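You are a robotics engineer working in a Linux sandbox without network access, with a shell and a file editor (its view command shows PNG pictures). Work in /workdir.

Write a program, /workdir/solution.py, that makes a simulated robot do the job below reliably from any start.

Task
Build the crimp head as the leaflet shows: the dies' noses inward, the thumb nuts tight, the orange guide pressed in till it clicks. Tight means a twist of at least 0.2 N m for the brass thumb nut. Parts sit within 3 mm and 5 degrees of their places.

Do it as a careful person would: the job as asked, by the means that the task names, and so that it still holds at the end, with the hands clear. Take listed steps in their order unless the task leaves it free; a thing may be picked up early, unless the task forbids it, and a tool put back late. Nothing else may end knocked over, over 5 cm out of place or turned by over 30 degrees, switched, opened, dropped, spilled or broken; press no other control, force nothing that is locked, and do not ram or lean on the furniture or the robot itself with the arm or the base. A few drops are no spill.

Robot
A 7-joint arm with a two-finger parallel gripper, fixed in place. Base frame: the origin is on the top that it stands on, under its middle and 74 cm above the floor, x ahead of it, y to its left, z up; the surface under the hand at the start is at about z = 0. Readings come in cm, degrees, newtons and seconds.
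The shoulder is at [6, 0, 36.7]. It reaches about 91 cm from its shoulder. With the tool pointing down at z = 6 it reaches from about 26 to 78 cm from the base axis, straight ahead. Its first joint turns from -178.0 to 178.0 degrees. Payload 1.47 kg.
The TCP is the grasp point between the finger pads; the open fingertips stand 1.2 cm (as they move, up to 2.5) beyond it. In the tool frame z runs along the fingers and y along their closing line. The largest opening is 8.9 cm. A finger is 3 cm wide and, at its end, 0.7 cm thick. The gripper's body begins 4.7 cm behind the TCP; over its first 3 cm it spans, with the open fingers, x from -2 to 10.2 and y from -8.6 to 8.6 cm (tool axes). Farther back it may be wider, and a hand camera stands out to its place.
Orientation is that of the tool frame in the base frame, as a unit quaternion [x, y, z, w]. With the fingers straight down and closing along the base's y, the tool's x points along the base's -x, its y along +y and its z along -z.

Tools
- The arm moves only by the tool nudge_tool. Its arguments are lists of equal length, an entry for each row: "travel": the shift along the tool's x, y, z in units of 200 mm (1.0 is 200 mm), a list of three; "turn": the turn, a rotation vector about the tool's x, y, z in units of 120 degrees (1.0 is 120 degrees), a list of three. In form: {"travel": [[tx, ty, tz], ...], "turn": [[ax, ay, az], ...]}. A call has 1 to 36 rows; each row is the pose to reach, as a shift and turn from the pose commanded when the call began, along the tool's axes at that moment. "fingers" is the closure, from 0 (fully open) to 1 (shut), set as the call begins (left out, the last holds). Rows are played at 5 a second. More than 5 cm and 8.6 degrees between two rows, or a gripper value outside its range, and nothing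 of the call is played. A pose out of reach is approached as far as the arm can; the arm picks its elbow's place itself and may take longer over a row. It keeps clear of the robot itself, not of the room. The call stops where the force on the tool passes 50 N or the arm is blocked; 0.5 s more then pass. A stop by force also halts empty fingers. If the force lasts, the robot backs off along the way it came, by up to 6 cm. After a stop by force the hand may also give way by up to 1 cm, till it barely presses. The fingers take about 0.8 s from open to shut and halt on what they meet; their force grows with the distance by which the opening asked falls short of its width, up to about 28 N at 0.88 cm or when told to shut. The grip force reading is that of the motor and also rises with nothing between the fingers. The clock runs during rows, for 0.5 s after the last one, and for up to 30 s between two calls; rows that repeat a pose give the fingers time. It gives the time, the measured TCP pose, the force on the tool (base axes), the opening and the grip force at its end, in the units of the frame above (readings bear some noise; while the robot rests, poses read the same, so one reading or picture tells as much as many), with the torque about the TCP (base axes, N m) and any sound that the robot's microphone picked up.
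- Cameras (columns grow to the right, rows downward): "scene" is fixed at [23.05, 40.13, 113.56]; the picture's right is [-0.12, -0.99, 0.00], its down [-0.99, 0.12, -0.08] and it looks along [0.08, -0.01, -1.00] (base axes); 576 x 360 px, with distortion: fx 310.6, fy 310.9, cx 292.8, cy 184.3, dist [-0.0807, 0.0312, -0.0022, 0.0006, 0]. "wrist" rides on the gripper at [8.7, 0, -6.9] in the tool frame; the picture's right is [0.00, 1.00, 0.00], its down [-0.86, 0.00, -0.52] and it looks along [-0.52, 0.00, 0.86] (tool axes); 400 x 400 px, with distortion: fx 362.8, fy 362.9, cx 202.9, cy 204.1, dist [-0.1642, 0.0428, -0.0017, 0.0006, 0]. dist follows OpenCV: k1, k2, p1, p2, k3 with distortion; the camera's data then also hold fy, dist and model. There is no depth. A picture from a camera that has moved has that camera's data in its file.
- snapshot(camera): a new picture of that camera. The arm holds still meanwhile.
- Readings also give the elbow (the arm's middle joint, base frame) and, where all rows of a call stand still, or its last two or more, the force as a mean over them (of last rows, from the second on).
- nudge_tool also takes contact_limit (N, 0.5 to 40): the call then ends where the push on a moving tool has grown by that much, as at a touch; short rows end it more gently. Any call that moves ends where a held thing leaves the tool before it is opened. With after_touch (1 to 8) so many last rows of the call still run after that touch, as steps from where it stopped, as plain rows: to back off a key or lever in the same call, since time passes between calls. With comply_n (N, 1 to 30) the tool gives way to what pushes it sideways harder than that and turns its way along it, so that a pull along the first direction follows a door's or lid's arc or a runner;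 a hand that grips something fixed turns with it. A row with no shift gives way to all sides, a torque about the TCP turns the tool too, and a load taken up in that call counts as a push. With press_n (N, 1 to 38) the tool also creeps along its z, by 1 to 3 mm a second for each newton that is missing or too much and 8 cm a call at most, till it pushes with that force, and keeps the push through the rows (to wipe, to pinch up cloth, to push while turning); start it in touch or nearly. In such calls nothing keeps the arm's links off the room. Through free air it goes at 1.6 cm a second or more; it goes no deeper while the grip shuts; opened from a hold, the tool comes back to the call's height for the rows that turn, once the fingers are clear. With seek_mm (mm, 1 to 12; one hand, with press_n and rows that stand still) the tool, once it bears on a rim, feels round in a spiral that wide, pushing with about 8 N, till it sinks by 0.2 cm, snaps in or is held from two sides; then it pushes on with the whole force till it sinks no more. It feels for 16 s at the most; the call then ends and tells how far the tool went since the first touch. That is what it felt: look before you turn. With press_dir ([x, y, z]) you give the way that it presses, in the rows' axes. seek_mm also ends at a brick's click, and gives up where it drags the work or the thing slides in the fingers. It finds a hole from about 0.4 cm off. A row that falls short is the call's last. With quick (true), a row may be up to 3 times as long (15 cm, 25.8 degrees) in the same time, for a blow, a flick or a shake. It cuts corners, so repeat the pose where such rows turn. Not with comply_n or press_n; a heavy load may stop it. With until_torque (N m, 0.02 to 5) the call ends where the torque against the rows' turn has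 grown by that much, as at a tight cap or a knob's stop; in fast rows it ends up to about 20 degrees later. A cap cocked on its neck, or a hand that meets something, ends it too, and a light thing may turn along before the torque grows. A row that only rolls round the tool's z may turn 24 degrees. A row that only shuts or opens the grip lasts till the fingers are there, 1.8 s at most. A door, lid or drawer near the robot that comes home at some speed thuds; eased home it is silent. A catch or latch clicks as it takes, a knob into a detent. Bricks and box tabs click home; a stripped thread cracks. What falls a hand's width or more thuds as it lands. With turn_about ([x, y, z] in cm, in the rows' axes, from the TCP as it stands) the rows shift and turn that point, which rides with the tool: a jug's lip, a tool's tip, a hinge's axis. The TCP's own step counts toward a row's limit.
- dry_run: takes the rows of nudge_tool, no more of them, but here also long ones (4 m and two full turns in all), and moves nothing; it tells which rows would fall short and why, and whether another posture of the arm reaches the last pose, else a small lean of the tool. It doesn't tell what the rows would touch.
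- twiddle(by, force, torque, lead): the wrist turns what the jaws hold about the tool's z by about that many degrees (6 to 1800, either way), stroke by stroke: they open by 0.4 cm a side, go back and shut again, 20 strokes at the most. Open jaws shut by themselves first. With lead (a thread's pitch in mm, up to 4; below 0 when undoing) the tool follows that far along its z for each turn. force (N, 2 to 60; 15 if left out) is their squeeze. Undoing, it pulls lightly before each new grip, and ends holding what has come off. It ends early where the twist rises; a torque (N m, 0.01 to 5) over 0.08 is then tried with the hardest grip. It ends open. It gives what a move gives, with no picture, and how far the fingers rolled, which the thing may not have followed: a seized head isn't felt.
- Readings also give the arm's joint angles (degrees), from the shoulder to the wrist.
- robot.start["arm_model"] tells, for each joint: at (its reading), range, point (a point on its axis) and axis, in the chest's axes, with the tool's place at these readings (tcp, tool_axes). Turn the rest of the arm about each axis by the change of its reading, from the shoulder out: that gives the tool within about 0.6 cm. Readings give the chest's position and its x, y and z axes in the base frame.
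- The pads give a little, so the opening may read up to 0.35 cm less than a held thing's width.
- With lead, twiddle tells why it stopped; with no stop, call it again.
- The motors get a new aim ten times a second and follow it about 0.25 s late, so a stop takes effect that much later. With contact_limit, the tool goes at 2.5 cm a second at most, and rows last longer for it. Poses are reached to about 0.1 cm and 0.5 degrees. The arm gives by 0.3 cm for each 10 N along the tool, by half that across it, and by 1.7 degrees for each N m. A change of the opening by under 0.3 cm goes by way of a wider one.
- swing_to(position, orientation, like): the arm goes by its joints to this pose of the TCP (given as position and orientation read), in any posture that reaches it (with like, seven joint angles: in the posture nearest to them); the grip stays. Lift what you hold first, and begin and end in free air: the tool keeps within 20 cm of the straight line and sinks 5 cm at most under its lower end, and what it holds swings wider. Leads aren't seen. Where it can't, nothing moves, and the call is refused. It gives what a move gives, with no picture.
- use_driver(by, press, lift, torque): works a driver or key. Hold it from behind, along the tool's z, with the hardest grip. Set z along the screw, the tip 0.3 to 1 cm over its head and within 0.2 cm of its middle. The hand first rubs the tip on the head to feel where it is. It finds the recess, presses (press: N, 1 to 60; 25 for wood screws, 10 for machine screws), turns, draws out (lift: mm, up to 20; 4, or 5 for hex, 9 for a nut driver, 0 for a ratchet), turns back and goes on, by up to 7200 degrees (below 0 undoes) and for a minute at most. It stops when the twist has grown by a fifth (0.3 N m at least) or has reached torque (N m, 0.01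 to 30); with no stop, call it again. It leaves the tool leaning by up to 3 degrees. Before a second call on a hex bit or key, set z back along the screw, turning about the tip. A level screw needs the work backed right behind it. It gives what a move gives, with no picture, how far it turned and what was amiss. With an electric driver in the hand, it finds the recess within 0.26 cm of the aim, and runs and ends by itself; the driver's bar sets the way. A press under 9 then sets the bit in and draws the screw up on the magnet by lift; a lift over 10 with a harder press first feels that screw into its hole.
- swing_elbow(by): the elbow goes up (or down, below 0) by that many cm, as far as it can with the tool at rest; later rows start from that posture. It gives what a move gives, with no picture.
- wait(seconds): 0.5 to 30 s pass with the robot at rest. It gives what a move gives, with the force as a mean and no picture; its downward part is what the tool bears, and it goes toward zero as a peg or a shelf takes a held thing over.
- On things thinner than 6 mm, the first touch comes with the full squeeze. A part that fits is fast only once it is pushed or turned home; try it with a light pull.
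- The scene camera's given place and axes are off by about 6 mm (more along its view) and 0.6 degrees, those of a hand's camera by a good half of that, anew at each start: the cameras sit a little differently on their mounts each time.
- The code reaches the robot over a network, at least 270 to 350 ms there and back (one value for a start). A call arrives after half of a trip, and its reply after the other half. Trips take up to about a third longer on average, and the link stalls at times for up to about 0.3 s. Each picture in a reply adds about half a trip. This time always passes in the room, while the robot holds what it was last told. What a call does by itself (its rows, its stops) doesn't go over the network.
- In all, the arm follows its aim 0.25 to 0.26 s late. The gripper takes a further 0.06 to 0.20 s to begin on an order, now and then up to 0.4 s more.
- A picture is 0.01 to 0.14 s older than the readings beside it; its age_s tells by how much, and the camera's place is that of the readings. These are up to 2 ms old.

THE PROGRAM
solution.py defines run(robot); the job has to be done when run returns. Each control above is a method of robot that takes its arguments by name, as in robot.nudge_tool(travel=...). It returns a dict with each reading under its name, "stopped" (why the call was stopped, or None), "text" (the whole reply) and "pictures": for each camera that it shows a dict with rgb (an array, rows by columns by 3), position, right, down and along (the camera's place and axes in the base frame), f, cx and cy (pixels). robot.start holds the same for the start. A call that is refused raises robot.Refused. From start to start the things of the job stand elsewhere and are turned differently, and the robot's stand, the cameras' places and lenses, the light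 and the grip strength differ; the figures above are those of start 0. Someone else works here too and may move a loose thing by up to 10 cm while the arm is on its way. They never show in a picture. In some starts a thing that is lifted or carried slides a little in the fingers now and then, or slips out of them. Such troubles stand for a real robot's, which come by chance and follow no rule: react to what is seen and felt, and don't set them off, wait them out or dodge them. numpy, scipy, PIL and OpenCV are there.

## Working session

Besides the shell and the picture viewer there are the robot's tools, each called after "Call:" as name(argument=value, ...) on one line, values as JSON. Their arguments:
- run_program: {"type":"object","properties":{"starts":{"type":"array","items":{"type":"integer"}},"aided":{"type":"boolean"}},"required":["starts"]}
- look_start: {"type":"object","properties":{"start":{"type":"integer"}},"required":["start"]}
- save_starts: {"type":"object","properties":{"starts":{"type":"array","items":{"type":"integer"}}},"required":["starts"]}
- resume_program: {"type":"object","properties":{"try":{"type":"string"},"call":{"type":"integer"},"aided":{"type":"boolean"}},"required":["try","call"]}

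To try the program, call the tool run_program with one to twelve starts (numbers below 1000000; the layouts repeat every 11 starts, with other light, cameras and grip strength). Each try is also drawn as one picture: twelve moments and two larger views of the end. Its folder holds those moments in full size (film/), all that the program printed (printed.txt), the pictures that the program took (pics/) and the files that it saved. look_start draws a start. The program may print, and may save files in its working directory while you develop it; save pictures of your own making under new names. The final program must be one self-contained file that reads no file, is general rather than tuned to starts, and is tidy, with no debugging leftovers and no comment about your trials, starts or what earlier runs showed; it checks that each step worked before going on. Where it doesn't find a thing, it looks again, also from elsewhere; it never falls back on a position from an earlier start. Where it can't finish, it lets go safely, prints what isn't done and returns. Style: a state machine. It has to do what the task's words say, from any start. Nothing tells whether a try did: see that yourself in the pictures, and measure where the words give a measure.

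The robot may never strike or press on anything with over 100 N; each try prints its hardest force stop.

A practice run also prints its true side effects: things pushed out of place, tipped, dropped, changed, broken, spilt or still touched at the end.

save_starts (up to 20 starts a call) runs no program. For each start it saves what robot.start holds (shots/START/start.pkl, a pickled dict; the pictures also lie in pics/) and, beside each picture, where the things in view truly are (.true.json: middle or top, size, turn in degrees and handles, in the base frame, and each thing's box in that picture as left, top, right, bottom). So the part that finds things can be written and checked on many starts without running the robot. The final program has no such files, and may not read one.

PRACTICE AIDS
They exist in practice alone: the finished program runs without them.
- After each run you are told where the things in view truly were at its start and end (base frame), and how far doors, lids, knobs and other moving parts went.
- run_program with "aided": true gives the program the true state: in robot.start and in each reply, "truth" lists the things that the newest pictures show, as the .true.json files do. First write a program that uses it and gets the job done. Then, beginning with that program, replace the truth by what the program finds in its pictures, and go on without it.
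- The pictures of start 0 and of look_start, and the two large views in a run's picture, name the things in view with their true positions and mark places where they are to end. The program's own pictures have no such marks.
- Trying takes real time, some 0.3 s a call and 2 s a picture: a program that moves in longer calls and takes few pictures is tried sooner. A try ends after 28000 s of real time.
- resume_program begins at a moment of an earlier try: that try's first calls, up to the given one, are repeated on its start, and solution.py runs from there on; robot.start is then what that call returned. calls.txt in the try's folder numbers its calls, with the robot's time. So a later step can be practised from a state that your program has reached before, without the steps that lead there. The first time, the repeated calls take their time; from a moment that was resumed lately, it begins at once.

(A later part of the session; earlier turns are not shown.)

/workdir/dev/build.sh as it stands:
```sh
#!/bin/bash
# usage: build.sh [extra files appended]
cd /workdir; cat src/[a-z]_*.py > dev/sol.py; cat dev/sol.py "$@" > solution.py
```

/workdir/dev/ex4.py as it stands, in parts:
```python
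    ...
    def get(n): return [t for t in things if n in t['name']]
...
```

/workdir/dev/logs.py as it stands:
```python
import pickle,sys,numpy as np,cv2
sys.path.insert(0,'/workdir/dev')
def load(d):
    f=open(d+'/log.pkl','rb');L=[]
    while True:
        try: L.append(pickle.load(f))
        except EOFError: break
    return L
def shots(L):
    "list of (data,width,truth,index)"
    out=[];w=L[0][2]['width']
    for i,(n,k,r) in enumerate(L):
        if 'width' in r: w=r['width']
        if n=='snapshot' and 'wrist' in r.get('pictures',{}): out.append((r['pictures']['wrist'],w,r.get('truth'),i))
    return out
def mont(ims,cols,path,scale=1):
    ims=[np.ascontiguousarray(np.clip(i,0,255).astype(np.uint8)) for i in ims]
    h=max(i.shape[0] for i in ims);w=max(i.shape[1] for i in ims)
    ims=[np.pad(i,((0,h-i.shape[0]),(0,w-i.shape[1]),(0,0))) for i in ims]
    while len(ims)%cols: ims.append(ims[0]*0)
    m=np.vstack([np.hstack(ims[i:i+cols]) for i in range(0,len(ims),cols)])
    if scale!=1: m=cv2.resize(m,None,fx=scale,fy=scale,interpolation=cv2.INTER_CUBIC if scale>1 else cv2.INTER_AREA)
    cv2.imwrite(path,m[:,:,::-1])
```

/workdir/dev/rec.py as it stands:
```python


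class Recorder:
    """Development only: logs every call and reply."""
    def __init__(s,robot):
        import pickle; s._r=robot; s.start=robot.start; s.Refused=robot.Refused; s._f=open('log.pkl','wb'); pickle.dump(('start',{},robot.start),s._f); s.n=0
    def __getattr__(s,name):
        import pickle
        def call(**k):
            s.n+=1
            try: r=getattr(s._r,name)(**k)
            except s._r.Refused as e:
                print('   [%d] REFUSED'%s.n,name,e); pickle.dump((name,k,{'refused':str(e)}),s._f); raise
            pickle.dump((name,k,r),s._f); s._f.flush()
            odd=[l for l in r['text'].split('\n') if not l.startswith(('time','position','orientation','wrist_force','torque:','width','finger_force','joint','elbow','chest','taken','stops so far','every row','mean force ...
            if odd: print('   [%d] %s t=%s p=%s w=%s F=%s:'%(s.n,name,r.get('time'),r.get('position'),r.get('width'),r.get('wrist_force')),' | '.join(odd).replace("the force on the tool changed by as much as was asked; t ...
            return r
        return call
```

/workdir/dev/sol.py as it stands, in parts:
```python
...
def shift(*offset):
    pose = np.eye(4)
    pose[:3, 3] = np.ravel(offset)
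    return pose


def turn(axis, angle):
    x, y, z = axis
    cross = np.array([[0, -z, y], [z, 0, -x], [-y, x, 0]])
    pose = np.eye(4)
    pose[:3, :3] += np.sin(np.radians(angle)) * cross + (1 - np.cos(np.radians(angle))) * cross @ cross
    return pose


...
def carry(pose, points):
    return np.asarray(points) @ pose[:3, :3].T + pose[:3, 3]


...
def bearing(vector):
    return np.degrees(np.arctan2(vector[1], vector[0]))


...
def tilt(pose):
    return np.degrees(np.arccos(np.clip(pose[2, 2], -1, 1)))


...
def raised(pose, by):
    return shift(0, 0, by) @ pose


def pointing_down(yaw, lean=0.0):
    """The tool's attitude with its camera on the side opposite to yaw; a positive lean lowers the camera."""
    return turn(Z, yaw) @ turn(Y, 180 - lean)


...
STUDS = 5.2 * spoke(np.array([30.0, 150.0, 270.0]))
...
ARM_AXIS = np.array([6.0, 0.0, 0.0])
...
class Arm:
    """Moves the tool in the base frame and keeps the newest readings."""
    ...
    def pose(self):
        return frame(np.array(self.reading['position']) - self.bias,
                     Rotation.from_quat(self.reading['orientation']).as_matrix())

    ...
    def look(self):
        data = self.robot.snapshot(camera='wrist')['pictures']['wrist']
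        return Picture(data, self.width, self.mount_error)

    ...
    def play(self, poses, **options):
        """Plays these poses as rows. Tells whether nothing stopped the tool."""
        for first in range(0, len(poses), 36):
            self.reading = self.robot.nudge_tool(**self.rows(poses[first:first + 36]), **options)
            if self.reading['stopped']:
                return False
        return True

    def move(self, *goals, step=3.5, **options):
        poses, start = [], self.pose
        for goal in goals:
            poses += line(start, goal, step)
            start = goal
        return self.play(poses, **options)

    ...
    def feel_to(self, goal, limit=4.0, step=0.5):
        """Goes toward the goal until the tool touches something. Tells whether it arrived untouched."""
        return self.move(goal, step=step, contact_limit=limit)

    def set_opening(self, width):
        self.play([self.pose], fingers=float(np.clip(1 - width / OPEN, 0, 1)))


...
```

View /workdir/view/a.png

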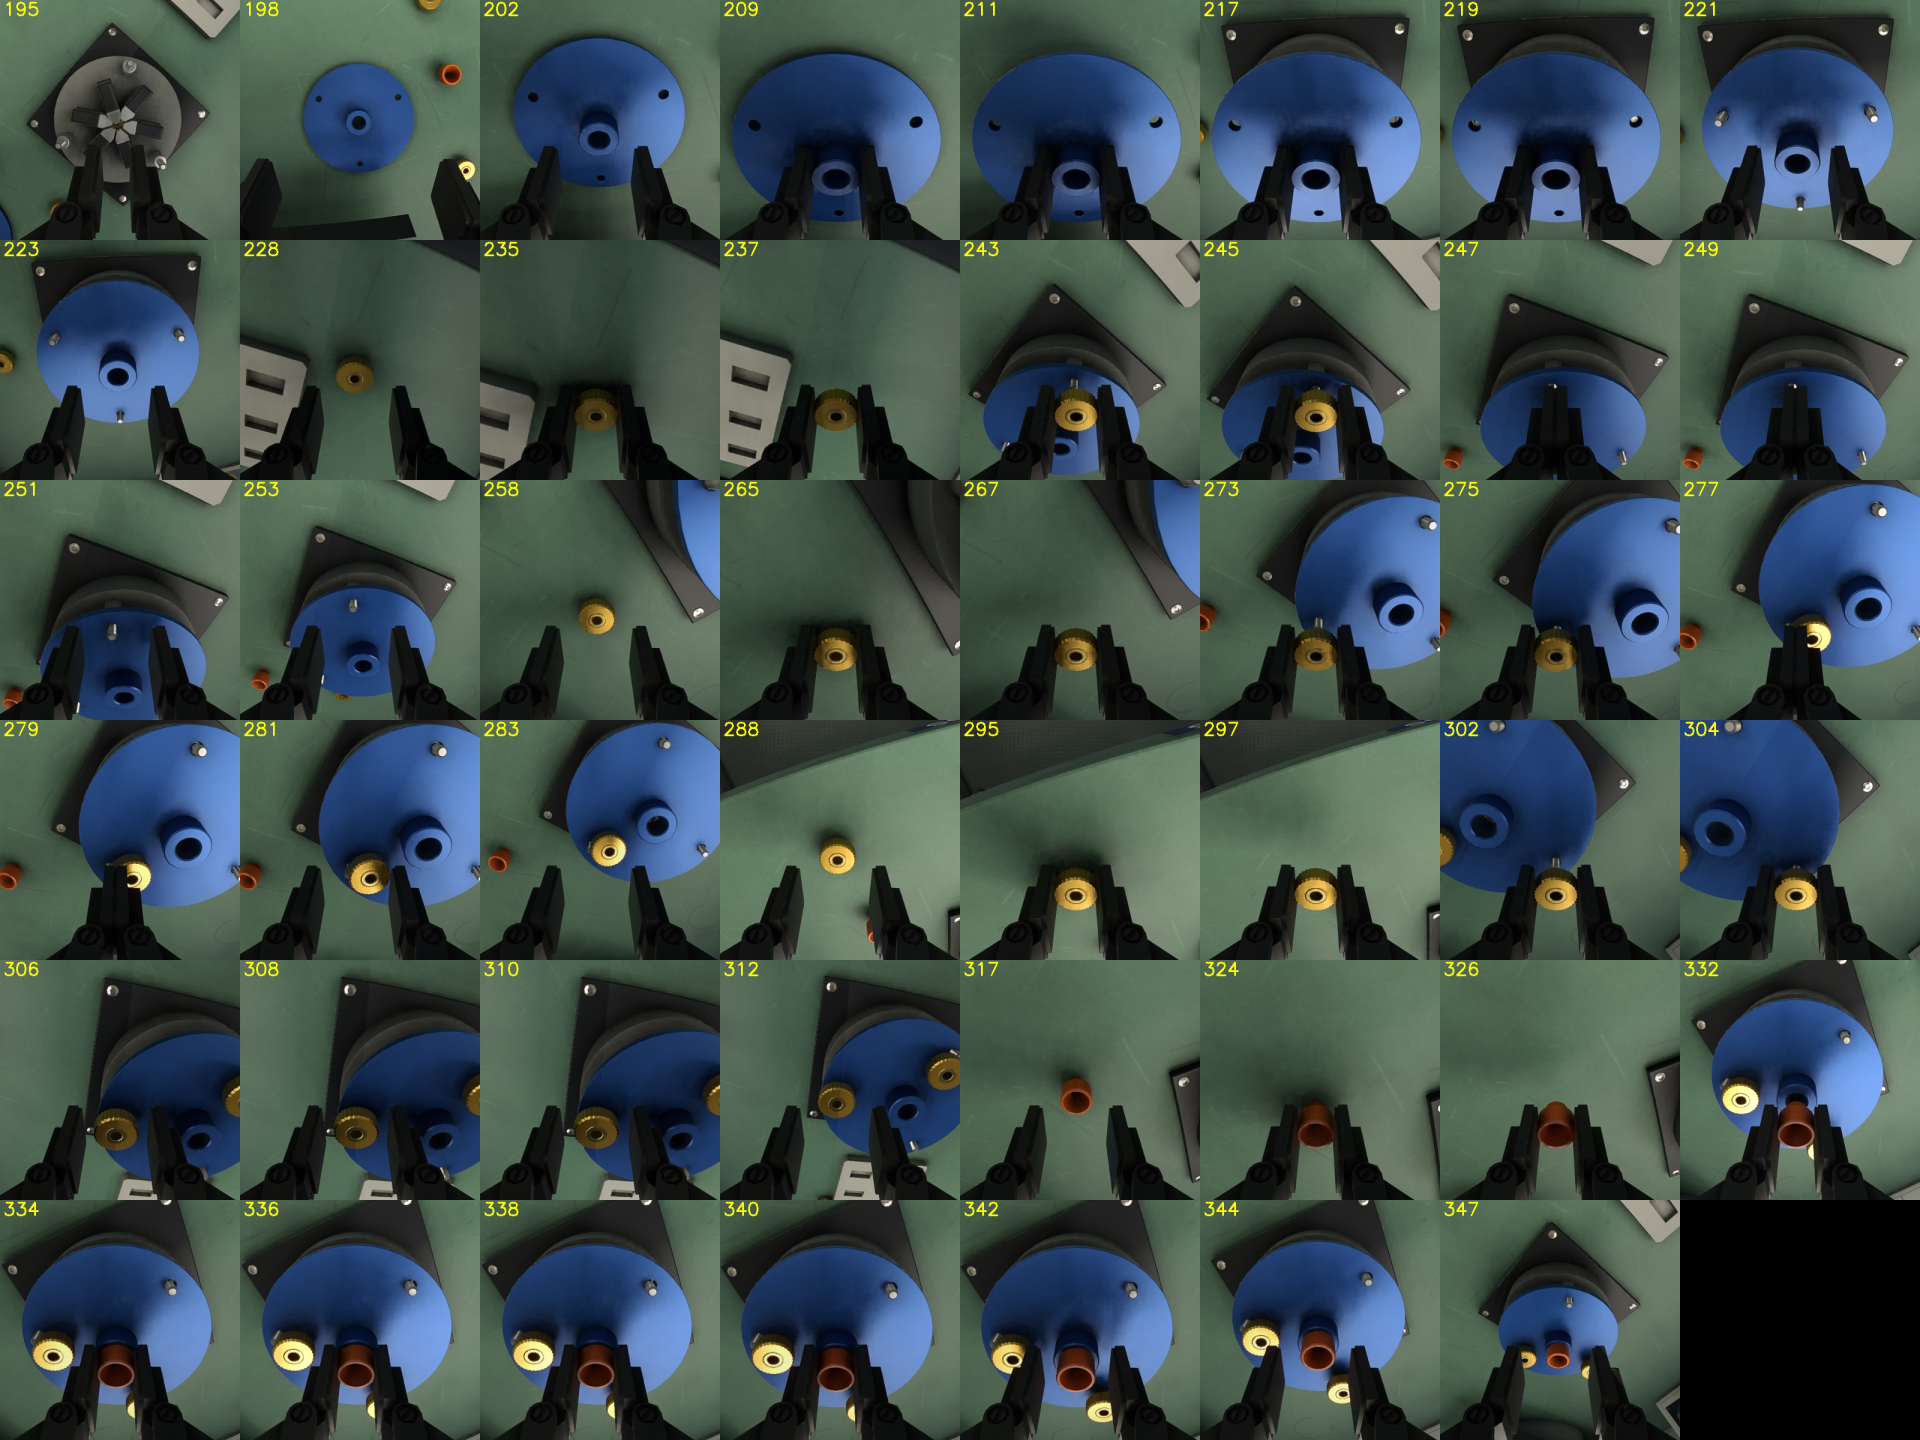

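```bash
cd /workdir; python3 -c "
import sys;sys.path.insert(0,'dev')
from logs import *
L=load('runs/009_start22')
S=shots(L)
for d,w,t,i in S:
    if i in (36,195,223,243,245,247,273,275,277,283,302,304,306,308,312,332,334,340,347):
        print(i,[(x['name'].split()[-1],x['centre'],x['yaw'],x['tilt'],x['foot_top_z']) for x in t if np.hypot(x['centre'][0]-35,x['centre'][1]-25)<9])
sel=[s for s in S if s[3] in (243,245,273,275,283,302,304,312,308,332,334,347)]
mont([cv2.putText(cv2.resize(d['rgb'][140:380,80:320],None,fx=2,fy=2,interpolation=cv2.INTER_CUBIC)*1.5,str(i),(5,25),0,1,(255,255,0),2) if 0 else cv2.resize(d['rgb'][140:380,80:320],None,fx=2,fy=2,interpolation=cv2.INTER_CUBIC)*1.5 for d,w,t,i in sel],4,'view/a.png')
print(L[305][2]['text'])
"
```

```text
36 [('bush', [35.0, 25.0, 3.4], -52.0, 0, [2.2, 4.5])]
195 [('bush', [35.0, 25.0, 3.4], -52.0, 0, [2.2, 4.5]), ('die', [33.8, 22.9, 3.9], -120.0, 0, [2.2, 5.6]), ('die', [32.6, 25.0, 3.9], 179.0, 0, [2.2, 5.6]), ('die', [36.1, 26.9, 4.4], 60.0, 9, [2.4, 6.4]), ('die', [37.4, 25.0, 3.9], 1.0, 0, [2.2, 5.6]), ('die', [36.2, 22.9, 3.9], -60.0, 0, [2.2, 5.6]), ('die', [33.8, 27.0, 3.9], 120.0, 0, [2.2, 5.6])]
223 [('bush', [35.0, 25.0, 3.4], -52.0, 0, [2.2, 4.5]), ('die', [33.8, 22.9, 3.9], -120.0, 0, [2.2, 5.6]), ('die', [32.6, 25.0, 3.9], 179.0, 0, [2.2, 5.6]), ('die', [36.2, 27.0, 3.9], 60.0, 0, [2.2, 5.6]), ('die', [37.4, 25.0, 3.9], 1.0, 0, [2.2, 5.6]), ('die', [36.2, 22.9, 3.9], -60.0, 0, [2.2, 5.6]), ('die', [33.8, 27.0, 3.9], 120.0, 0, [2.2, 5.6]), ('cover', [35.0, 25.0, 6.8], -180.0, 0, [5.7, 7.9])]
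243 [('bush', [35.0, 25.0, 3.4], -52.0, 0, [2.2, 4.5]), ('die', [33.8, 22.9, 3.9], -120.0, 0, [2.2, 5.6]), ('die', [32.6, 25.0, 3.9], 179.0, 0, [2.2, 5.6]), ('die', [36.2, 27.0, 3.9], 60.0, 0, [2.2, 5.6]), ('die', [37.4, 25.0, 3.9], 1.0, 0, [2.2, 5.6]), ('die', [36.2, 22.9, 3.9], -60.0, 0, [2.2, 5.6]), ('die', [33.8, 27.0, 3.9], 120.0, 0, [2.2, 5.6]), ('cover', [35.0, 25.0, 6.8], -180.0, 0, [5.7, 7.9]), ('nut', [39.7, 27.5, 8.7], -87.0, 0, [7.9, 9.5])]
245 [('bush', [35.0, 25.0, 3.4], -52.0, 0, [2.2, 4.5]), ('die', [33.8, 22.9, 3.9], -120.0, 0, [2.2, 5.6]), ('die', [32.6, 25.0, 3.9], 179.0, 0, [2.2, 5.6]), ('die', [36.2, 27.0, 3.9], 60.0, 0, [2.2, 5.6]), ('die', [37.4, 25.0, 3.9], 1.0, 0, [2.2, 5.6]), ('die', [36.2, 22.9, 3.9], -60.0, 0, [2.2, 5.6]), ('die', [33.8, 27.0, 3.9], 120.0, 0, [2.2, 5.6]), ('cover', [35.0, 25.0, 6.8], -180.0, 0, [5.7, 7.9]), ('nut', [39.5, 27.6, 7.9], -91.0, 0, [7.1, 8.7])]
247 [('bush', [35.0, 25.0, 3.4], -52.0, 0, [2.2, 4.5]), ('die', [33.8, 22.9, 3.9], -120.0, 0, [2.2, 5.6]), ('die', [32.6, 25.0, 3.9], 179.0, 0, [2.2, 5.6]), ('die', [36.2, 27.0, 3.9], 60.0, 0, [2.2, 5.6]), ('die', [37.4, 25.0, 3.9], 1.0, 0, [2.2, 5.6]), ('die', [36.2, 22.9, 3.9], -60.0, 0, [2.2, 5.6]), ('die', [33.8, 27.0, 3.9], 120.0, 0, [2.2, 5.6]), ('cover', [35.0, 25.0, 6.8], 180.0, 0, [5.7, 7.9])]
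273 [('bush', [35.0, 25.0, 3.4], -52.0, 0, [2.2, 4.5]), ('die', [33.8, 22.9, 3.9], -120.0, 0, [2.2, 5.6]), ('die', [32.6, 25.0, 3.9], 179.0, 0, [2.2, 5.6]), ('die', [36.2, 27.0, 3.9], 60.0, 0, [2.2, 5.6]), ('die', [37.4, 25.0, 3.9], 1.0, 0, [2.2, 5.6]), ('die', [36.2, 22.9, 3.9], -60.0, 0, [2.2, 5.6]), ('die', [33.8, 27.0, 3.9], 120.0, 0, [2.2, 5.6]), ('cover', [35.0, 25.0, 6.8], 180.0, 0, [5.7, 7.9]), ('nut', [30.5, 27.7, 8.8], -124.0, 1, [8.0, 9.6])]
275 [('bush', [35.0, 25.0, 3.4], -52.0, 0, [2.2, 4.5]), ('die', [33.8, 22.9, 3.9], -120.0, 0, [2.2, 5.6]), ('die', [32.6, 25.0, 3.9], 179.0, 0, [2.2, 5.6]), ('die', [36.2, 27.0, 3.9], 60.0, 0, [2.2, 5.6]), ('die', [37.4, 25.0, 3.9], 1.0, 0, [2.2, 5.6]), ('die', [36.2, 22.9, 3.9], -60.0, 0, [2.2, 5.6]), ('die', [33.8, 27.0, 3.9], 120.0, 0, [2.2, 5.6]), ('cover', [35.0, 25.0, 6.8], 180.0, 0, [5.7, 7.9]), ('nut', [30.5, 27.6, 7.9], -124.0, 1, [7.0, 8.7])]
277 [('bush', [35.0, 25.0, 3.4], -52.0, 0, [2.2, 4.5]), ('die', [33.8, 22.9, 3.9], -120.0, 0, [2.2, 5.6]), ('die', [32.6, 25.0, 3.9], 179.0, 0, [2.2, 5.6]), ('die', [36.2, 27.0, 3.9], 60.0, 0, [2.2, 5.6]), ('die', [37.4, 25.0, 3.9], 1.0, 0, [2.2, 5.6]), ('die', [36.2, 22.9, 3.9], -60.0, 0, [2.2, 5.6]), ('die', [33.8, 27.0, 3.9], 120.0, 0, [2.2, 5.6]), ('cover', [35.0, 25.0, 6.8], 180.0, 0, [5.7, 7.9]), ('nut', [31.5, 26.7, 7.2], -107.0, 10, [6.1, 8.3])]
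283 [('bush', [35.0, 25.0, 3.4], -52.0, 0, [2.2, 4.5]), ('die', [33.8, 22.9, 3.9], -120.0, 0, [2.2, 5.6]), ('die', [32.6, 25.0, 3.9], 179.0, 0, [2.2, 5.6]), ('die', [36.2, 27.0, 3.9], 60.0, 0, [2.2, 5.6]), ('die', [37.4, 25.0, 3.9], 1.0, 0, [2.2, 5.6]), ('die', [36.2, 22.9, 3.9], -60.0, 0, [2.2, 5.6]), ('die', [33.8, 27.0, 3.9], 120.0, 0, [2.2, 5.6]), ('cover', [35.0, 25.0, 6.8], 180.0, 0, [5.7, 7.9]), ('nut', [31.5, 26.8, 7.2], -105.0, 10, [6.1, 8.3])]
302 [('bush', [35.0, 25.0, 3.4], -52.0, 0, [2.2, 4.5]), ('die', [33.8, 22.9, 3.9], -120.0, 0, [2.2, 5.6]), ('die', [32.6, 25.0, 3.9], 179.0, 0, [2.2, 5.6]), ('die', [36.2, 27.0, 3.9], 60.0, 0, [2.2, 5.6]), ('die', [37.4, 25.0, 3.9], 1.0, 0, [2.2, 5.6]), ('die', [36.2, 22.9, 3.9], -60.0, 0, [2.2, 5.6]), ('die', [33.8, 27.0, 3.9], 120.0, 0, [2.2, 5.6]), ('cover', [35.0, 25.0, 6.8], 180.0, 0, [5.7, 7.9]), ('nut', [31.5, 26.8, 7.2], -105.0, 10, [6.1, 8.3]), ('nut', [35.1, 19.8, 8.7], 55.0, 1, [7.9, 9.5])]
304 [('bush', [35.0, 25.0, 3.4], -52.0, 0, [2.2, 4.5]), ('die', [33.8, 22.9, 3.9], -120.0, 0, [2.2, 5.6]), ('die', [32.6, 25.0, 3.9], 179.0, 0, [2.2, 5.6]), ('die', [36.2, 27.0, 3.9], 60.0, 0, [2.2, 5.6]), ('die', [37.4, 25.0, 3.9], 1.0, 0, [2.2, 5.6]), ('die', [36.2, 22.9, 3.9], -60.0, 0, [2.2, 5.6]), ('die', [33.8, 27.0, 3.9], 120.0, 0, [2.2, 5.6]), ('cover', [35.0, 25.0, 6.8], 180.0, 0, [5.7, 7.9]), ('nut', [31.5, 26.8, 7.2], -105.0, 10, [6.1, 8.3]), ('nut', [35.0, 19.8, 7.8], 56.0, 0, [7.0, 8.6])]
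306 [('bush', [35.0, 25.0, 3.4], -52.0, 0, [2.2, 4.5]), ('die', [33.8, 22.9, 3.9], -120.0, 0, [2.2, 5.6]), ('die', [32.6, 25.0, 3.9], 179.0, 0, [2.2, 5.6]), ('die', [36.2, 27.0, 3.9], 60.0, 0, [2.2, 5.6]), ('die', [37.4, 25.0, 3.9], 1.0, 0, [2.2, 5.6]), ('die', [36.2, 22.9, 3.9], -60.0, 0, [2.2, 5.6]), ('die', [33.8, 27.0, 3.9], 120.0, 0, [2.2, 5.6]), ('cover', [35.0, 25.0, 6.8], 180.0, 0, [5.7, 7.9]), ('nut', [31.5, 26.8, 7.2], -105.0, 10, [6.1, 8.3]), ('nut', [35.0, 19.8, 7.5], 26.0, 0, [6.7, 8.3])]
308 [('bush', [35.0, 25.0, 3.4], -52.0, 0, [2.2, 4.5]), ('die', [33.8, 22.9, 3.9], -120.0, 0, [2.2, 5.6]), ('die', [32.6, 25.0, 3.9], 179.0, 0, [2.2, 5.6]), ('die', [36.2, 27.0, 3.9], 60.0, 0, [2.2, 5.6]), ('die', [37.4, 25.0, 3.9], 1.0, 0, [2.2, 5.6]), ('die', [36.2, 22.9, 3.9], -60.0, 0, [2.2, 5.6]), ('die', [33.8, 27.0, 3.9], 120.0, 0, [2.2, 5.6]), ('cover', [35.0, 25.0, 6.8], 180.0, 0, [5.7, 7.9]), ('nut', [31.5, 26.8, 7.2], -105.0, 10, [6.1, 8.3]), ('nut', [35.0, 19.8, 7.2], -155.0, 0, [6.4, 8.0])]
312 [('bush', [35.0, 25.0, 3.4], -52.0, 0, [2.2, 4.5]), ('die', [33.8, 22.9, 3.9], -120.0, 0, [2.2, 5.6]), ('die', [32.6, 25.0, 3.9], 179.0, 0, [2.2, 5.6]), ('die', [36.2, 27.0, 3.9], 60.0, 0, [2.2, 5.6]), ('die', [37.4, 25.0, 3.9], 1.0, 0, [2.2, 5.6]), ('die', [36.2, 22.9, 3.9], -60.0, 0, [2.2, 5.6]), ('die', [33.8, 27.0, 3.9], 120.0, 0, [2.2, 5.6]), ('cover', [35.0, 25.0, 6.8], 180.0, 0, [5.7, 7.9]), ('nut', [31.5, 26.8, 7.2], -105.0, 10, [6.1, 8.3]), ('nut', [35.0, 19.8, 7.2], -155.0, 0, [6.4, 8.0])]
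332 [('bush', [35.0, 25.0, 3.4], -52.0, 0, [2.2, 4.5]), ('die', [33.8, 22.9, 3.9], -120.0, 0, [2.2, 5.6]), ('die', [32.6, 25.0, 3.9], 179.0, 0, [2.2, 5.6]), ('die', [36.2, 27.0, 3.9], 60.0, 0, [2.2, 5.6]), ('die', [37.4, 25.0, 3.9], 1.0, 0, [2.2, 5.6]), ('die', [36.2, 22.9, 3.9], -60.0, 0, [2.2, 5.6]), ('die', [33.8, 27.0, 3.9], 120.0, 0, [2.2, 5.6]), ('cover', [35.0, 25.0, 6.8], 180.0, 0, [5.7, 7.9]), ('nut', [31.5, 26.8, 7.2], -105.0, 10, [6.1, 8.3]), ('nut', [35.0, 19.8, 7.2], -155.0, 0, [6.4, 8.0]), ('guide', [35.0, 25.0, 9.9], -44.0, 0, [8.7, 11.1])]
334 [('bush', [35.0, 25.0, 3.4], -52.0, 0, [2.2, 4.5]), ('die', [33.8, 22.9, 3.9], -120.0, 0, [2.2, 5.6]), ('die', [32.6, 25.0, 3.9], 179.0, 0, [2.2, 5.6]), ('die', [36.2, 27.0, 3.9], 60.0, 0, [2.2, 5.6]), ('die', [37.4, 25.0, 3.9], 1.0, 0, [2.2, 5.6]), ('die', [36.2, 22.9, 3.9], -60.0, 0, [2.2, 5.6]), ('die', [33.8, 27.0, 3.9], 120.0, 0, [2.2, 5.6]), ('cover', [35.1, 25.0, 6.8], 180.0, 0, [5.7, 7.9]), ('nut', [31.5, 26.8, 7.2], -105.0, 9, [6.2, 8.3]), ('nut', [35.0, 19.8, 7.2], -155.0, 0, [6.4, 8.0]), ('guide', [35.1, 25.0, 8.1], -44.0, 0, [6.9, 9.3])]
340 [('bush', [35.0, 25.0, 3.4], -52.0, 0, [2.2, 4.5]), ('die', [33.8, 22.9, 3.9], -120.0, 0, [2.2, 5.6]), ('die', [32.6, 25.0, 3.9], 179.0, 0, [2.2, 5.6]), ('die', [36.2, 27.0, 3.9], 60.0, 0, [2.2, 5.6]), ('die', [37.4, 25.0, 3.9], 1.0, 0, [2.2, 5.6]), ('die', [36.2, 22.9, 3.9], -60.0, 0, [2.2, 5.6]), ('die', [33.8, 27.0, 3.9], 120.0, 0, [2.2, 5.6]), ('cover', [35.1, 25.0, 6.8], 180.0, 0, [5.7, 7.9]), ('nut', [31.6, 26.8, 7.2], -105.0, 10, [6.1, 8.3]), ('nut', [35.0, 19.8, 7.2], -155.0, 0, [6.4, 8.0]), ('guide', [35.1, 25.0, 8.1], -44.0, 0, [6.9, 9.3])]
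347 [('bush', [35.0, 25.0, 3.4], -52.0, 0, [2.2, 4.5]), ('die', [33.8, 22.9, 3.9], -120.0, 0, [2.2, 5.6]), ('die', [32.6, 25.0, 3.9], 179.0, 0, [2.2, 5.6]), ('die', [36.2, 27.0, 3.9], 60.0, 0, [2.2, 5.6]), ('die', [37.4, 25.0, 3.9], 1.0, 0, [2.2, 5.6]), ('die', [36.2, 22.9, 3.9], -60.0, 0, [2.2, 5.6]), ('die', [33.8, 27.0, 3.9], 120.0, 0, [2.2, 5.6]), ('cover', [35.1, 25.0, 6.8], 180.0, 0, [5.7, 7.9]), ('nut', [31.5, 26.8, 7.2], -105.0, 10, [6.1, 8.3]), ('nut', [35.0, 19.8, 7.2], -155.0, 0, [6.4, 8.0]), ('guide', [35.1, 25.0, 8.1], -44.0, 0, [6.9, 9.3])]
time: 533.2
position: [34.95, 19.77, 9.76]
orientation: [-0.091, 0.996, 0.002, -0.009]
wrist_force: [0.6, -1.0, -0.5]
mean force: [0.08, 0.03, -0.11]
torque: [0.0, 0.01, -0.03]
width: 3.79
finger_force: 0.0
joint angles: [93.8, 17.6, -53.1, 150.6, 38.6, 24.2, 175.4]
elbow: [9.32, 11.95, 63.65]
chest position: [0.01, 0.01, 36.72]
chest axes: [[1.0, 0.0, 0.0], [0.0, 1.0, 0.0], [0.0, 0.0, 1.0]]
fingers rolled: 1110.0
strokes: 7
```

View /workdir/view/a.png

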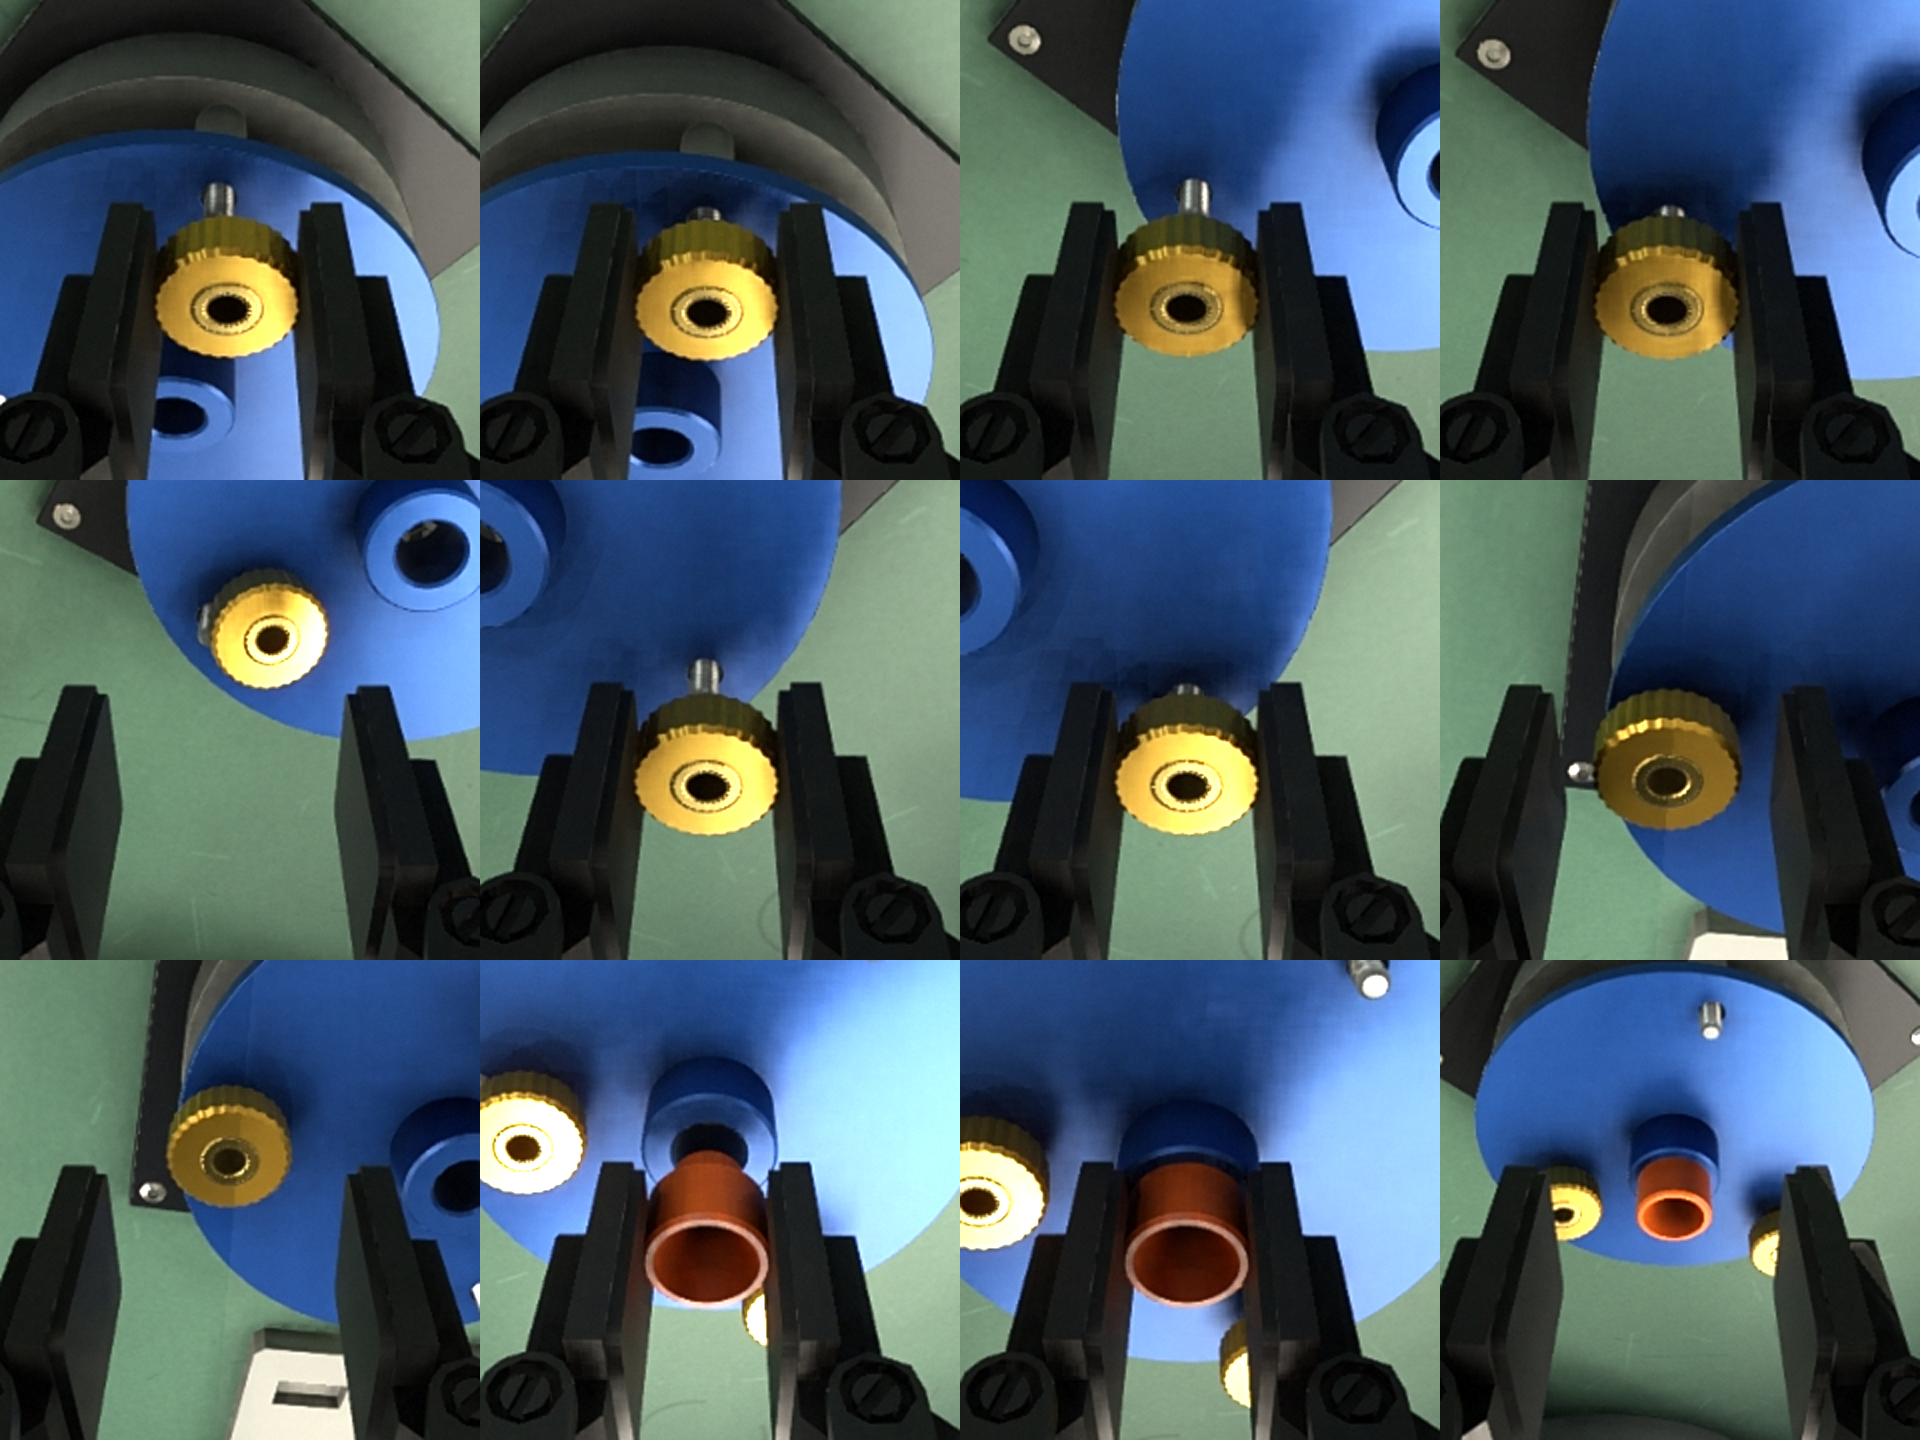

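```bash
cd /workdir; cat > dev/rs.py <<'EOF'


def resumed(robot,folder):
    import pickle
    np.set_printoptions(precision=2,suppress=True)
    first=pickle.load(open('/workdir/runs/%s/log.pkl'%folder,'rb'))[2]
    robot=Recorder(robot);robot.start=dict(robot.start)
    for k in ('arm_model','chest position'): robot.start.setdefault(k,first[k])
    arm=Arm(robot)
    h,arm.mount_error,arm.bias=pickle.load(open('/workdir/runs/%s/cal.pkl'%folder,'rb'))
    def say(*a,what=None):
        t=''
        if what:
            t=[(x['centre'],x['yaw'],x['tilt']) for x in robot._r.snapshot(camera='wrist')['truth'] if what in x['name'] and np.linalg.norm(np.subtract(x['centre'],arm.pose[:3,3]))<5]
        r=arm.reading
        print(robot.n,*a,'t',r['time'],'p',arm.pose[:3,3],'tilt %.1f'%(180-tilt(arm.pose)),'w',arm.width,'F',r.get('mean force',r['wrist_force']),'T',r['torque'],'J',r['joint angles'][2::2],t)
    return robot,arm,h,say
EOF
cat > dev/ex5.py <<'EOF'


def run(robot):
    robot,arm,h,say=resumed(robot,'009_start22')
    say('start',what='nut')
    top=arm.pose
    arm.move(raised(top,-.5));say('near',what='nut')
    arm.play([arm.pose]*10,press_n=4);say('press',what='nut')
    arm.play([arm.pose]*5,press_n=8,seek_mm=2);say('seek',what='nut')
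    for i in range(5):
        p=arm.pose
        arm.play([p@turn(Z,a) for a in (10,20,30)],press_n=6);say('turn',what='nut')
    p=arm.pose
    arm.feel_to(raised(p,.4),3,.1);say('pull',what='nut')
EOF
dev/build.sh dev/rec.py dev/rs.py dev/ex5.py; sed -n 240,246p runs/009_start22/calls.txt
```

```text
240 337.5 s nudge_tool
241 338.7 s nudge_tool
242 340.1 s nudge_tool
243 340.5 s snapshot
244 342.7 s nudge_tool
245 343.1 s snapshot
246 364.5 s twiddle
```

Call:
resume_program(try="009_start22", call=242, aided=true)

```text
start 22: the program ran to its end; ended at 376 s after 19 calls; force stops 0; side effects: ch nut0 is still touched; picture: runs/010_start22/film.png
truly, at the start (base frame, cm): brass nest bush middle [9.3, 46.9, 1.2], turned -53.0 degrees; crimp die middle [59.1, 43.0, 1.7], turned -167.0 degrees; crimp die middle [31.7, 42.3, 1.7], turned 179.0 degrees; crimp die middle [66.9, 39.5, 1.7], turned -27.0 degrees; crimp die middle [44.0, 41.6, 1.7], turned 104.0 degrees; crimp die middle [37.4, 39.6, 1.7], turned -161.0 degrees; crimp die middle [23.4, 16.9, 1.7], turned 21.0 degrees; blue head cover middle [10.1, 30.3, 1.1], turned 174.0 degrees; brass thumb nut middle [63.6, 19.7, 0.8], turned -109.0 degrees; brass thumb nut middle [22.1, 22.6, 0.8], turned -112.0 degrees; brass thumb nut middle [19.5, 42.7, 0.8], turned 85.0 degrees; orange sleeve guide middle [20.7, 34.2, 1.2], turned -44.0 degrees
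truly, at the end (base frame, cm): crimp die middle [33.8, 27.0, 3.9], turned 120.0 degrees; blue head cover middle [35.0, 25.0, 6.8], turned -180.0 degrees; brass thumb nut middle [39.5, 27.6, 7.7], turned 117.0 degrees; brass thumb nut middle [22.1, 22.6, 0.8], turned -112.0 degrees; brass thumb nut middle [19.5, 42.7, 0.8], turned 85.0 degrees; orange sleeve guide middle [20.7, 34.2, 1.2], turned -44.0 degrees; leaflet middle [53.1, -9.7, 13.3], turned -163.0 degrees
0 start t 340.1 p [39.74 27.56 10.8 ] tilt 0.6 w 2.51 F [0.0, 0.6, -0.8] T [-0.01, 0.02, 0.02] J [8.8, -7.4, 2.9] [([39.7, 27.5, 8.7], -87.0, 0)]
1 near t 341.8 p [39.71 27.56 10.39] tilt 0.6 w 2.51 F [-0.1, 0.0, 0.1] T [-0.02, 0.02, 0.02] J [8.6, -7.6, 3.2] [([39.7, 27.5, 8.2], -87.0, 0)]
2 press t 345.3 p [39.62 27.69  9.85] tilt 0.5 w 2.48 F [-2.93, 1.43, 2.42] T [0.0, 0.03, -0.01] J [8.5, -7.9, 3.4] [([39.5, 27.6, 7.7], -91.0, 0)]
   [3] nudge_tool t=363.2 p=[39.54, 27.65, 9.83] w=2.48 F=[0.8, 0.1, 9.8]: the tool went since the first touch: [0.0, 0.0, -0.06]
3 seek t 363.2 p [39.62 27.7   9.82] tilt 0.4 w 2.48 F [-2.82, -0.42, 7.42] T [0.08, 0.11, -0.03] J [8.7, -8.1, 4.3] [([39.5, 27.6, 7.7], -93.0, 0)]
4 turn t 365.3 p [39.63 27.68  9.81] tilt 0.5 w 2.48 F [1.7, 1.2, 5.7] T [0.08, 0.02, 0.0] J [3.2, -3.8, 30.4] [([39.5, 27.6, 7.7], -122.0, 0)]
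5 turn t 367.4 p [39.61 27.66  9.76] tilt 0.4 w 2.48 F [1.7, 0.2, 4.9] T [0.02, -0.07, 0.04] J [-2.4, 0.9, 57.2] [([39.5, 27.6, 7.7], -153.0, 0)]
6 turn t 369.5 p [39.59 27.63  9.74] tilt 0.5 w 2.48 F [1.8, 1.0, 4.2] T [-0.03, 0.13, -0.01] J [-7.9, 5.6, 83.5] [([39.5, 27.6, 7.7], 177.0, 0)]
7 turn t 371.6 p [39.57 27.63  9.73] tilt 0.5 w 2.48 F [-1.3, -1.7, 7.3] T [0.04, 0.03, -0.01] J [-13.7, 10.2, 110.3] [([39.5, 27.6, 7.7], 147.0, 0)]
8 turn t 373.6 p [39.55 27.61  9.75] tilt 0.3 w 2.48 F [-0.8, -0.4, 6.0] T [-0.04, 0.13, 0.01] J [-19.4, 15.3, 136.8] [([39.5, 27.6, 7.7], 117.0, 0)]
   [9] nudge_tool t=375.5 p=[39.47, 27.56, 9.76] w=2.48 F=[2.5, 1.8, -2.2]: stopped in row 2: touch
9 pull t 375.5 p [39.55 27.61  9.75] tilt 0.4 w 2.48 F [2.5, 1.8, -2.2] T [0.06, -0.01, 0.01] J [-19.4, 15.3, 136.8] [([39.5, 27.6, 7.7], 117.0, 0)]
```

```bash
cd /workdir; cat > dev/ex5.py <<'EOF'


def run(robot):
    import time
    robot,arm,h,say=resumed(robot,'009_start22')
    top=arm.pose
    arm.move(raised(top,-.5)@turn(Z,-90));say('near',what='nut')
    arm.play([arm.pose]*10,press_n=5,comply_n=2);say('press',what='nut')
    p=arm.pose
    arm.play([p@turn(Z,a) for a in range(15,181,15)],press_n=6,comply_n=2);say('turn',what='nut')
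    p=arm.pose
    arm.feel_to(raised(p,.4),3,.1);say('pull',what='nut')
    arm.set_opening(3.4)
    z=arm.pose[2,3]
    s=carry(h,STUDS[0]);az=bearing(s-ARM_AXIS)
    arm.move(shift(s[0],s[1],z+.15)@pointing_down(az+180));say('centred',what='nut')
    for i in range(5):
        arm.reading=robot.twiddle(by=1800,lead=1,torque=.35);say('tw',what='nut');arm.look()
        if arm.reading['stopped']: break
    print(arm.reading['text'])
    arm.move(shift(arm.pose[:3,3])@pointing_down(az+180));say('centred',what='nut')
    arm.set_opening(0);say('grip')
    for i in range(3):
        p=arm.pose
        arm.play([p@turn(Z,a) for a in range(1,12)],until_torque=.3);say('check',what='nut');print(arm.reading['text'][-300:])
EOF
dev/build.sh dev/rec.py dev/rs.py dev/ex5.py
```

```text
(no output)
```

Call:
resume_program(try="009_start22", call=242, aided=true)

```text
start 22: the program ran to its end; ended at 584 s after 32 calls; force stops 0; side effects: ch nut0 is still touched; picture: runs/011_start22/film.png
truly, at the start (base frame, cm): brass nest bush middle [9.3, 46.9, 1.2], turned -53.0 degrees; crimp die middle [59.1, 43.0, 1.7], turned -167.0 degrees; crimp die middle [31.7, 42.3, 1.7], turned 179.0 degrees; crimp die middle [66.9, 39.5, 1.7], turned -27.0 degrees; crimp die middle [44.0, 41.6, 1.7], turned 104.0 degrees; crimp die middle [37.4, 39.6, 1.7], turned -161.0 degrees; crimp die middle [23.4, 16.9, 1.7], turned 21.0 degrees; blue head cover middle [10.1, 30.3, 1.1], turned 174.0 degrees; brass thumb nut middle [63.6, 19.7, 0.8], turned -109.0 degrees; brass thumb nut middle [22.1, 22.6, 0.8], turned -112.0 degrees; brass thumb nut middle [19.5, 42.7, 0.8], turned 85.0 degrees; orange sleeve guide middle [20.7, 34.2, 1.2], turned -44.0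 degrees
truly, at the end (base frame, cm): blue head cover middle [35.0, 25.0, 6.8], turned -180.0 degrees; brass thumb nut middle [39.5, 27.6, 7.1], turned -29.0 degrees; brass thumb nut middle [22.1, 22.6, 0.8], turned -112.0 degrees; brass thumb nut middle [19.5, 42.7, 0.8], turned 85.0 degrees; orange sleeve guide middle [20.7, 34.2, 1.2], turned -44.0 degrees; leaflet middle [53.1, -9.7, 13.3], turned -163.0 degrees
rokes: 2 | stopped: the twist at the wrist rose to the torque asked for
13 tw t 566.0 p [39.61 27.63  9.5 ] tilt 0.7 w 3.84 F [-0.19, -0.16, 0.05] T [0.01, 0.02, 0.02] J [-14.1, 13.8, 107.5] [([39.5, 27.6, 7.1], -28.0, 0)]
time: 566.0
position: [39.53, 27.58, 9.51]
orientation: [0.774, -0.633, -0.006, -0.001]
wrist_force: [0.9, -0.7, -0.2]
mean force: [-0.19, -0.16, 0.05]
torque: [0.01, 0.02, 0.02]
width: 3.84
finger_force: 0.1
joint angles: [54.7, 20.7, -14.1, 136.0, 13.8, 24.5, 107.5]
elbow: [15.6, 11.55, 62.22]
chest position: [0.01, 0.01, 36.72]
chest axes: [[1.0, 0.0, 0.0], [0.0, 1.0, 0.0], [0.0, 0.0, 1.0]]
fingers rolled: 1.0
strokes: 2
stopped: the twist at the wrist rose to the torque asked for
15 centred t 571.2 p [39.62 27.65  9.51] tilt 0.2 w 3.84 F [-0.8, 0.2, 0.6] T [0.01, 0.02, 0.01] J [7.8, -6.6, 4.7] [([39.5, 27.6, 7.1], -28.0, 0)]
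16 grip t 573.2 p [39.61 27.67  9.52] tilt 0.2 w 2.5 F [-0.14, 0.57, 0.07] T [-0.01, 0.05, 0.03] J [7.8, -6.5, 4.8] 
   [17] nudge_tool t=574.8 p=[39.53, 27.62, 9.53] w=2.55 F=[-0.3, 0.2, 0.9]: stopped in row 3: the torque grew by the amount asked; the commanded pose is now the measured one
17 check t 574.8 p [39.61 27.67  9.52] tilt 0.2 w 2.55 F [-0.3, 0.2, 0.9] T [-0.04, 0.01, -0.03] J [7.6, -6.4, 5.8] [([39.5, 27.6, 7.1], -28.0, 0)]
-6.4, 23.6, 5.8]
elbow: [18.33, 8.3, 62.36]
joints allow a turn about the tool's z of: [220.0, -220.0]
chest position: [0.01, 0.01, 36.72]
chest axes: [[1.0, 0.0, 0.0], [0.0, 1.0, 0.0], [0.0, 0.0, 1.0]]
stopped in row 3: the torque grew by the amount asked; the commanded pose is now the measured one
18 check t 579.2 p [39.62 27.67  9.51] tilt 0.2 w 2.55 F [-0.2, -0.4, 0.4] T [-0.01, 0.0, 0.17] J [5.6, -4.9, 15.2] [([39.5, 27.6, 7.1], -29.0, 0)]
orque: [-0.01, 0.0, 0.17]
width: 2.55
finger_force: 27.8
joint angles: [33.4, 20.0, 5.6, 136.4, -4.9, 23.5, 15.2]
elbow: [18.49, 8.46, 62.45]
joints allow a turn about the tool's z of: [210.0, -230.0]
chest position: [0.01, 0.01, 36.72]
chest axes: [[1.0, 0.0, 0.0], [0.0, 1.0, 0.0], [0.0, 0.0, 1.0]]
19 check t 583.2 p [39.63 27.66  9.51] tilt 0.2 w 2.48 F [-0.4, -0.3, 0.2] T [0.01, -0.07, 0.16] J [3.5, -3.2, 25.1] [([39.5, 27.6, 7.1], -29.0, 0)]
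rque: [0.01, -0.07, 0.16]
width: 2.48
finger_force: 27.6
joint angles: [35.6, 20.0, 3.5, 136.4, -3.2, 23.4, 25.1]
elbow: [18.09, 8.89, 62.05]
joints allow a turn about the tool's z of: [200.0, -240.0]
chest position: [0.01, 0.01, 36.72]
chest axes: [[1.0, 0.0, 0.0], [0.0, 1.0, 0.0], [0.0, 0.0, 1.0]]
```

```bash
cat /workdir/runs/011_start22/printed.txt | head -30 | cut -c1-250
```

```text
1 near t 343.6 p [39.66 27.58 10.39] tilt 0.5 w 2.51 F [-1.3, 0.4, -0.7] T [-0.01, -0.01, 0.02] J [25.2, -20.6, -77.3] [([39.6, 27.5, 8.2], 3.0, 1)]
2 press t 347.2 p [39.62 27.58  9.86] tilt 0.5 w 2.51 F [-0.98, -0.12, 3.52] T [-0.06, 0.1, 0.03] J [24.5, -21.5, -76.6] [([39.5, 27.6, 7.7], 1.0, 0)]
3 turn t 351.1 p [39.52 27.7   9.8 ] tilt 0.3 w 2.51 F [-0.7, 0.9, 3.7] T [0.0, 0.11, 0.06] J [-8.3, 6.2, 83.1] [([39.5, 27.6, 7.6], -180.0, 0)]
   [4] nudge_tool t=353.1 p=[39.45, 27.65, 9.81] w=2.51 F=[1.3, 3.0, 0.1]: stopped in row 3: touch
4 pull t 353.1 p [39.53 27.7   9.8 ] tilt 0.3 w 2.51 F [1.3, 3.0, 0.1] T [0.03, 0.09, 0.03] J [-8.3, 6.3, 82.9] [([39.5, 27.6, 7.7], -180.0, 0)]
6 centred t 358.3 p [39.53 27.56 10.06] tilt 0.4 w 3.37 F [0.2, 0.5, -0.8] T [-0.03, 0.02, 0.02] J [8.3, -7.2, 5.4] [([39.5, 27.6, 7.7], -180.0, 0)]
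   [7] twiddle t=422.3 p=[39.45, 27.53, 9.83] w=3.81 F=[0.0, 0.4, 0.5]: fingers rolled: 1100.0 | strokes: 7
7 tw t 422.3 p [39.53 27.58  9.82] tilt 0.9 w 3.81 F [0.02, 0.16, 0.05] T [-0.04, -0.05, -0.03] J [-38.4, 34.5, 175.0] [([39.5, 27.6, 7.3], 155.0, 0)]
   [9] twiddle t=483.7 p=[39.59, 27.55, 9.6] w=3.81 F=[0.1, 0.2, -0.7]: fingers rolled: 900.0 | strokes: 6
9 tw t 483.7 p [39.67 27.6   9.59] tilt 1.2 w 3.81 F [0.19, -0.07, -0.07] T [-0.02, 0.01, 0.01] J [-36.3, 34.3, 175.3] [([39.5, 27.6, 7.1], -23.0, 0)]
   [11] twiddle t=552.9 p=[39.52, 27.6, 9.53] w=3.81 F=[0.6, 0.0, 0.4]: fingers rolled: 419.0 | strokes: 8
11 tw t 552.9 p [39.6  27.65  9.52] tilt 0.9 w 3.81 F [-0.2, 0.07, 0.19] T [0.0, 0.01, 0.0] J [-12.9, 13.4, 102.1] [([39.5, 27.6, 7.1], -28.0, 0)]
   [13] twiddle t=566.0 p=[39.53, 27.58, 9.51] w=3.84 F=[0.9, -0.7, -0.2]: fingers rolled: 1.0 | strokes: 2 | stopped: the twist at the wrist rose to the torque asked for
13 tw t 566.0 p [39.61 27.63  9.5 ] tilt 0.7 w 3.84 F [-0.19, -0.16, 0.05] T [0.01, 0.02, 0.02] J [-14.1, 13.8, 107.5] [([39.5, 27.6, 7.1], -28.0, 0)]
time: 566.0
position: [39.53, 27.58, 9.51]
orientation: [0.774, -0.633, -0.006, -0.001]
wrist_force: [0.9, -0.7, -0.2]
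mean force: [-0.19, -0.16, 0.05]
torque: [0.01, 0.02, 0.02]
width: 3.84
finger_force: 0.1
joint angles: [54.7, 20.7, -14.1, 136.0, 13.8, 24.5, 107.5]
elbow: [15.6, 11.55, 62.22]
chest position: [0.01, 0.01, 36.72]
chest axes: [[1.0, 0.0, 0.0], [0.0, 1.0, 0.0], [0.0, 0.0, 1.0]]
fingers rolled: 1.0
strokes: 2
stopped: the twist at the wrist rose to the torque asked for
15 centred t 571.2 p [39.62 27.65  9.51] tilt 0.2 w 3.84 F [-0.8, 0.2, 0.6] T [0.01, 0.02, 0.01] J [7.8, -6.6, 4.7] [([39.5, 27.6, 7.1], -28.0, 0)]
```

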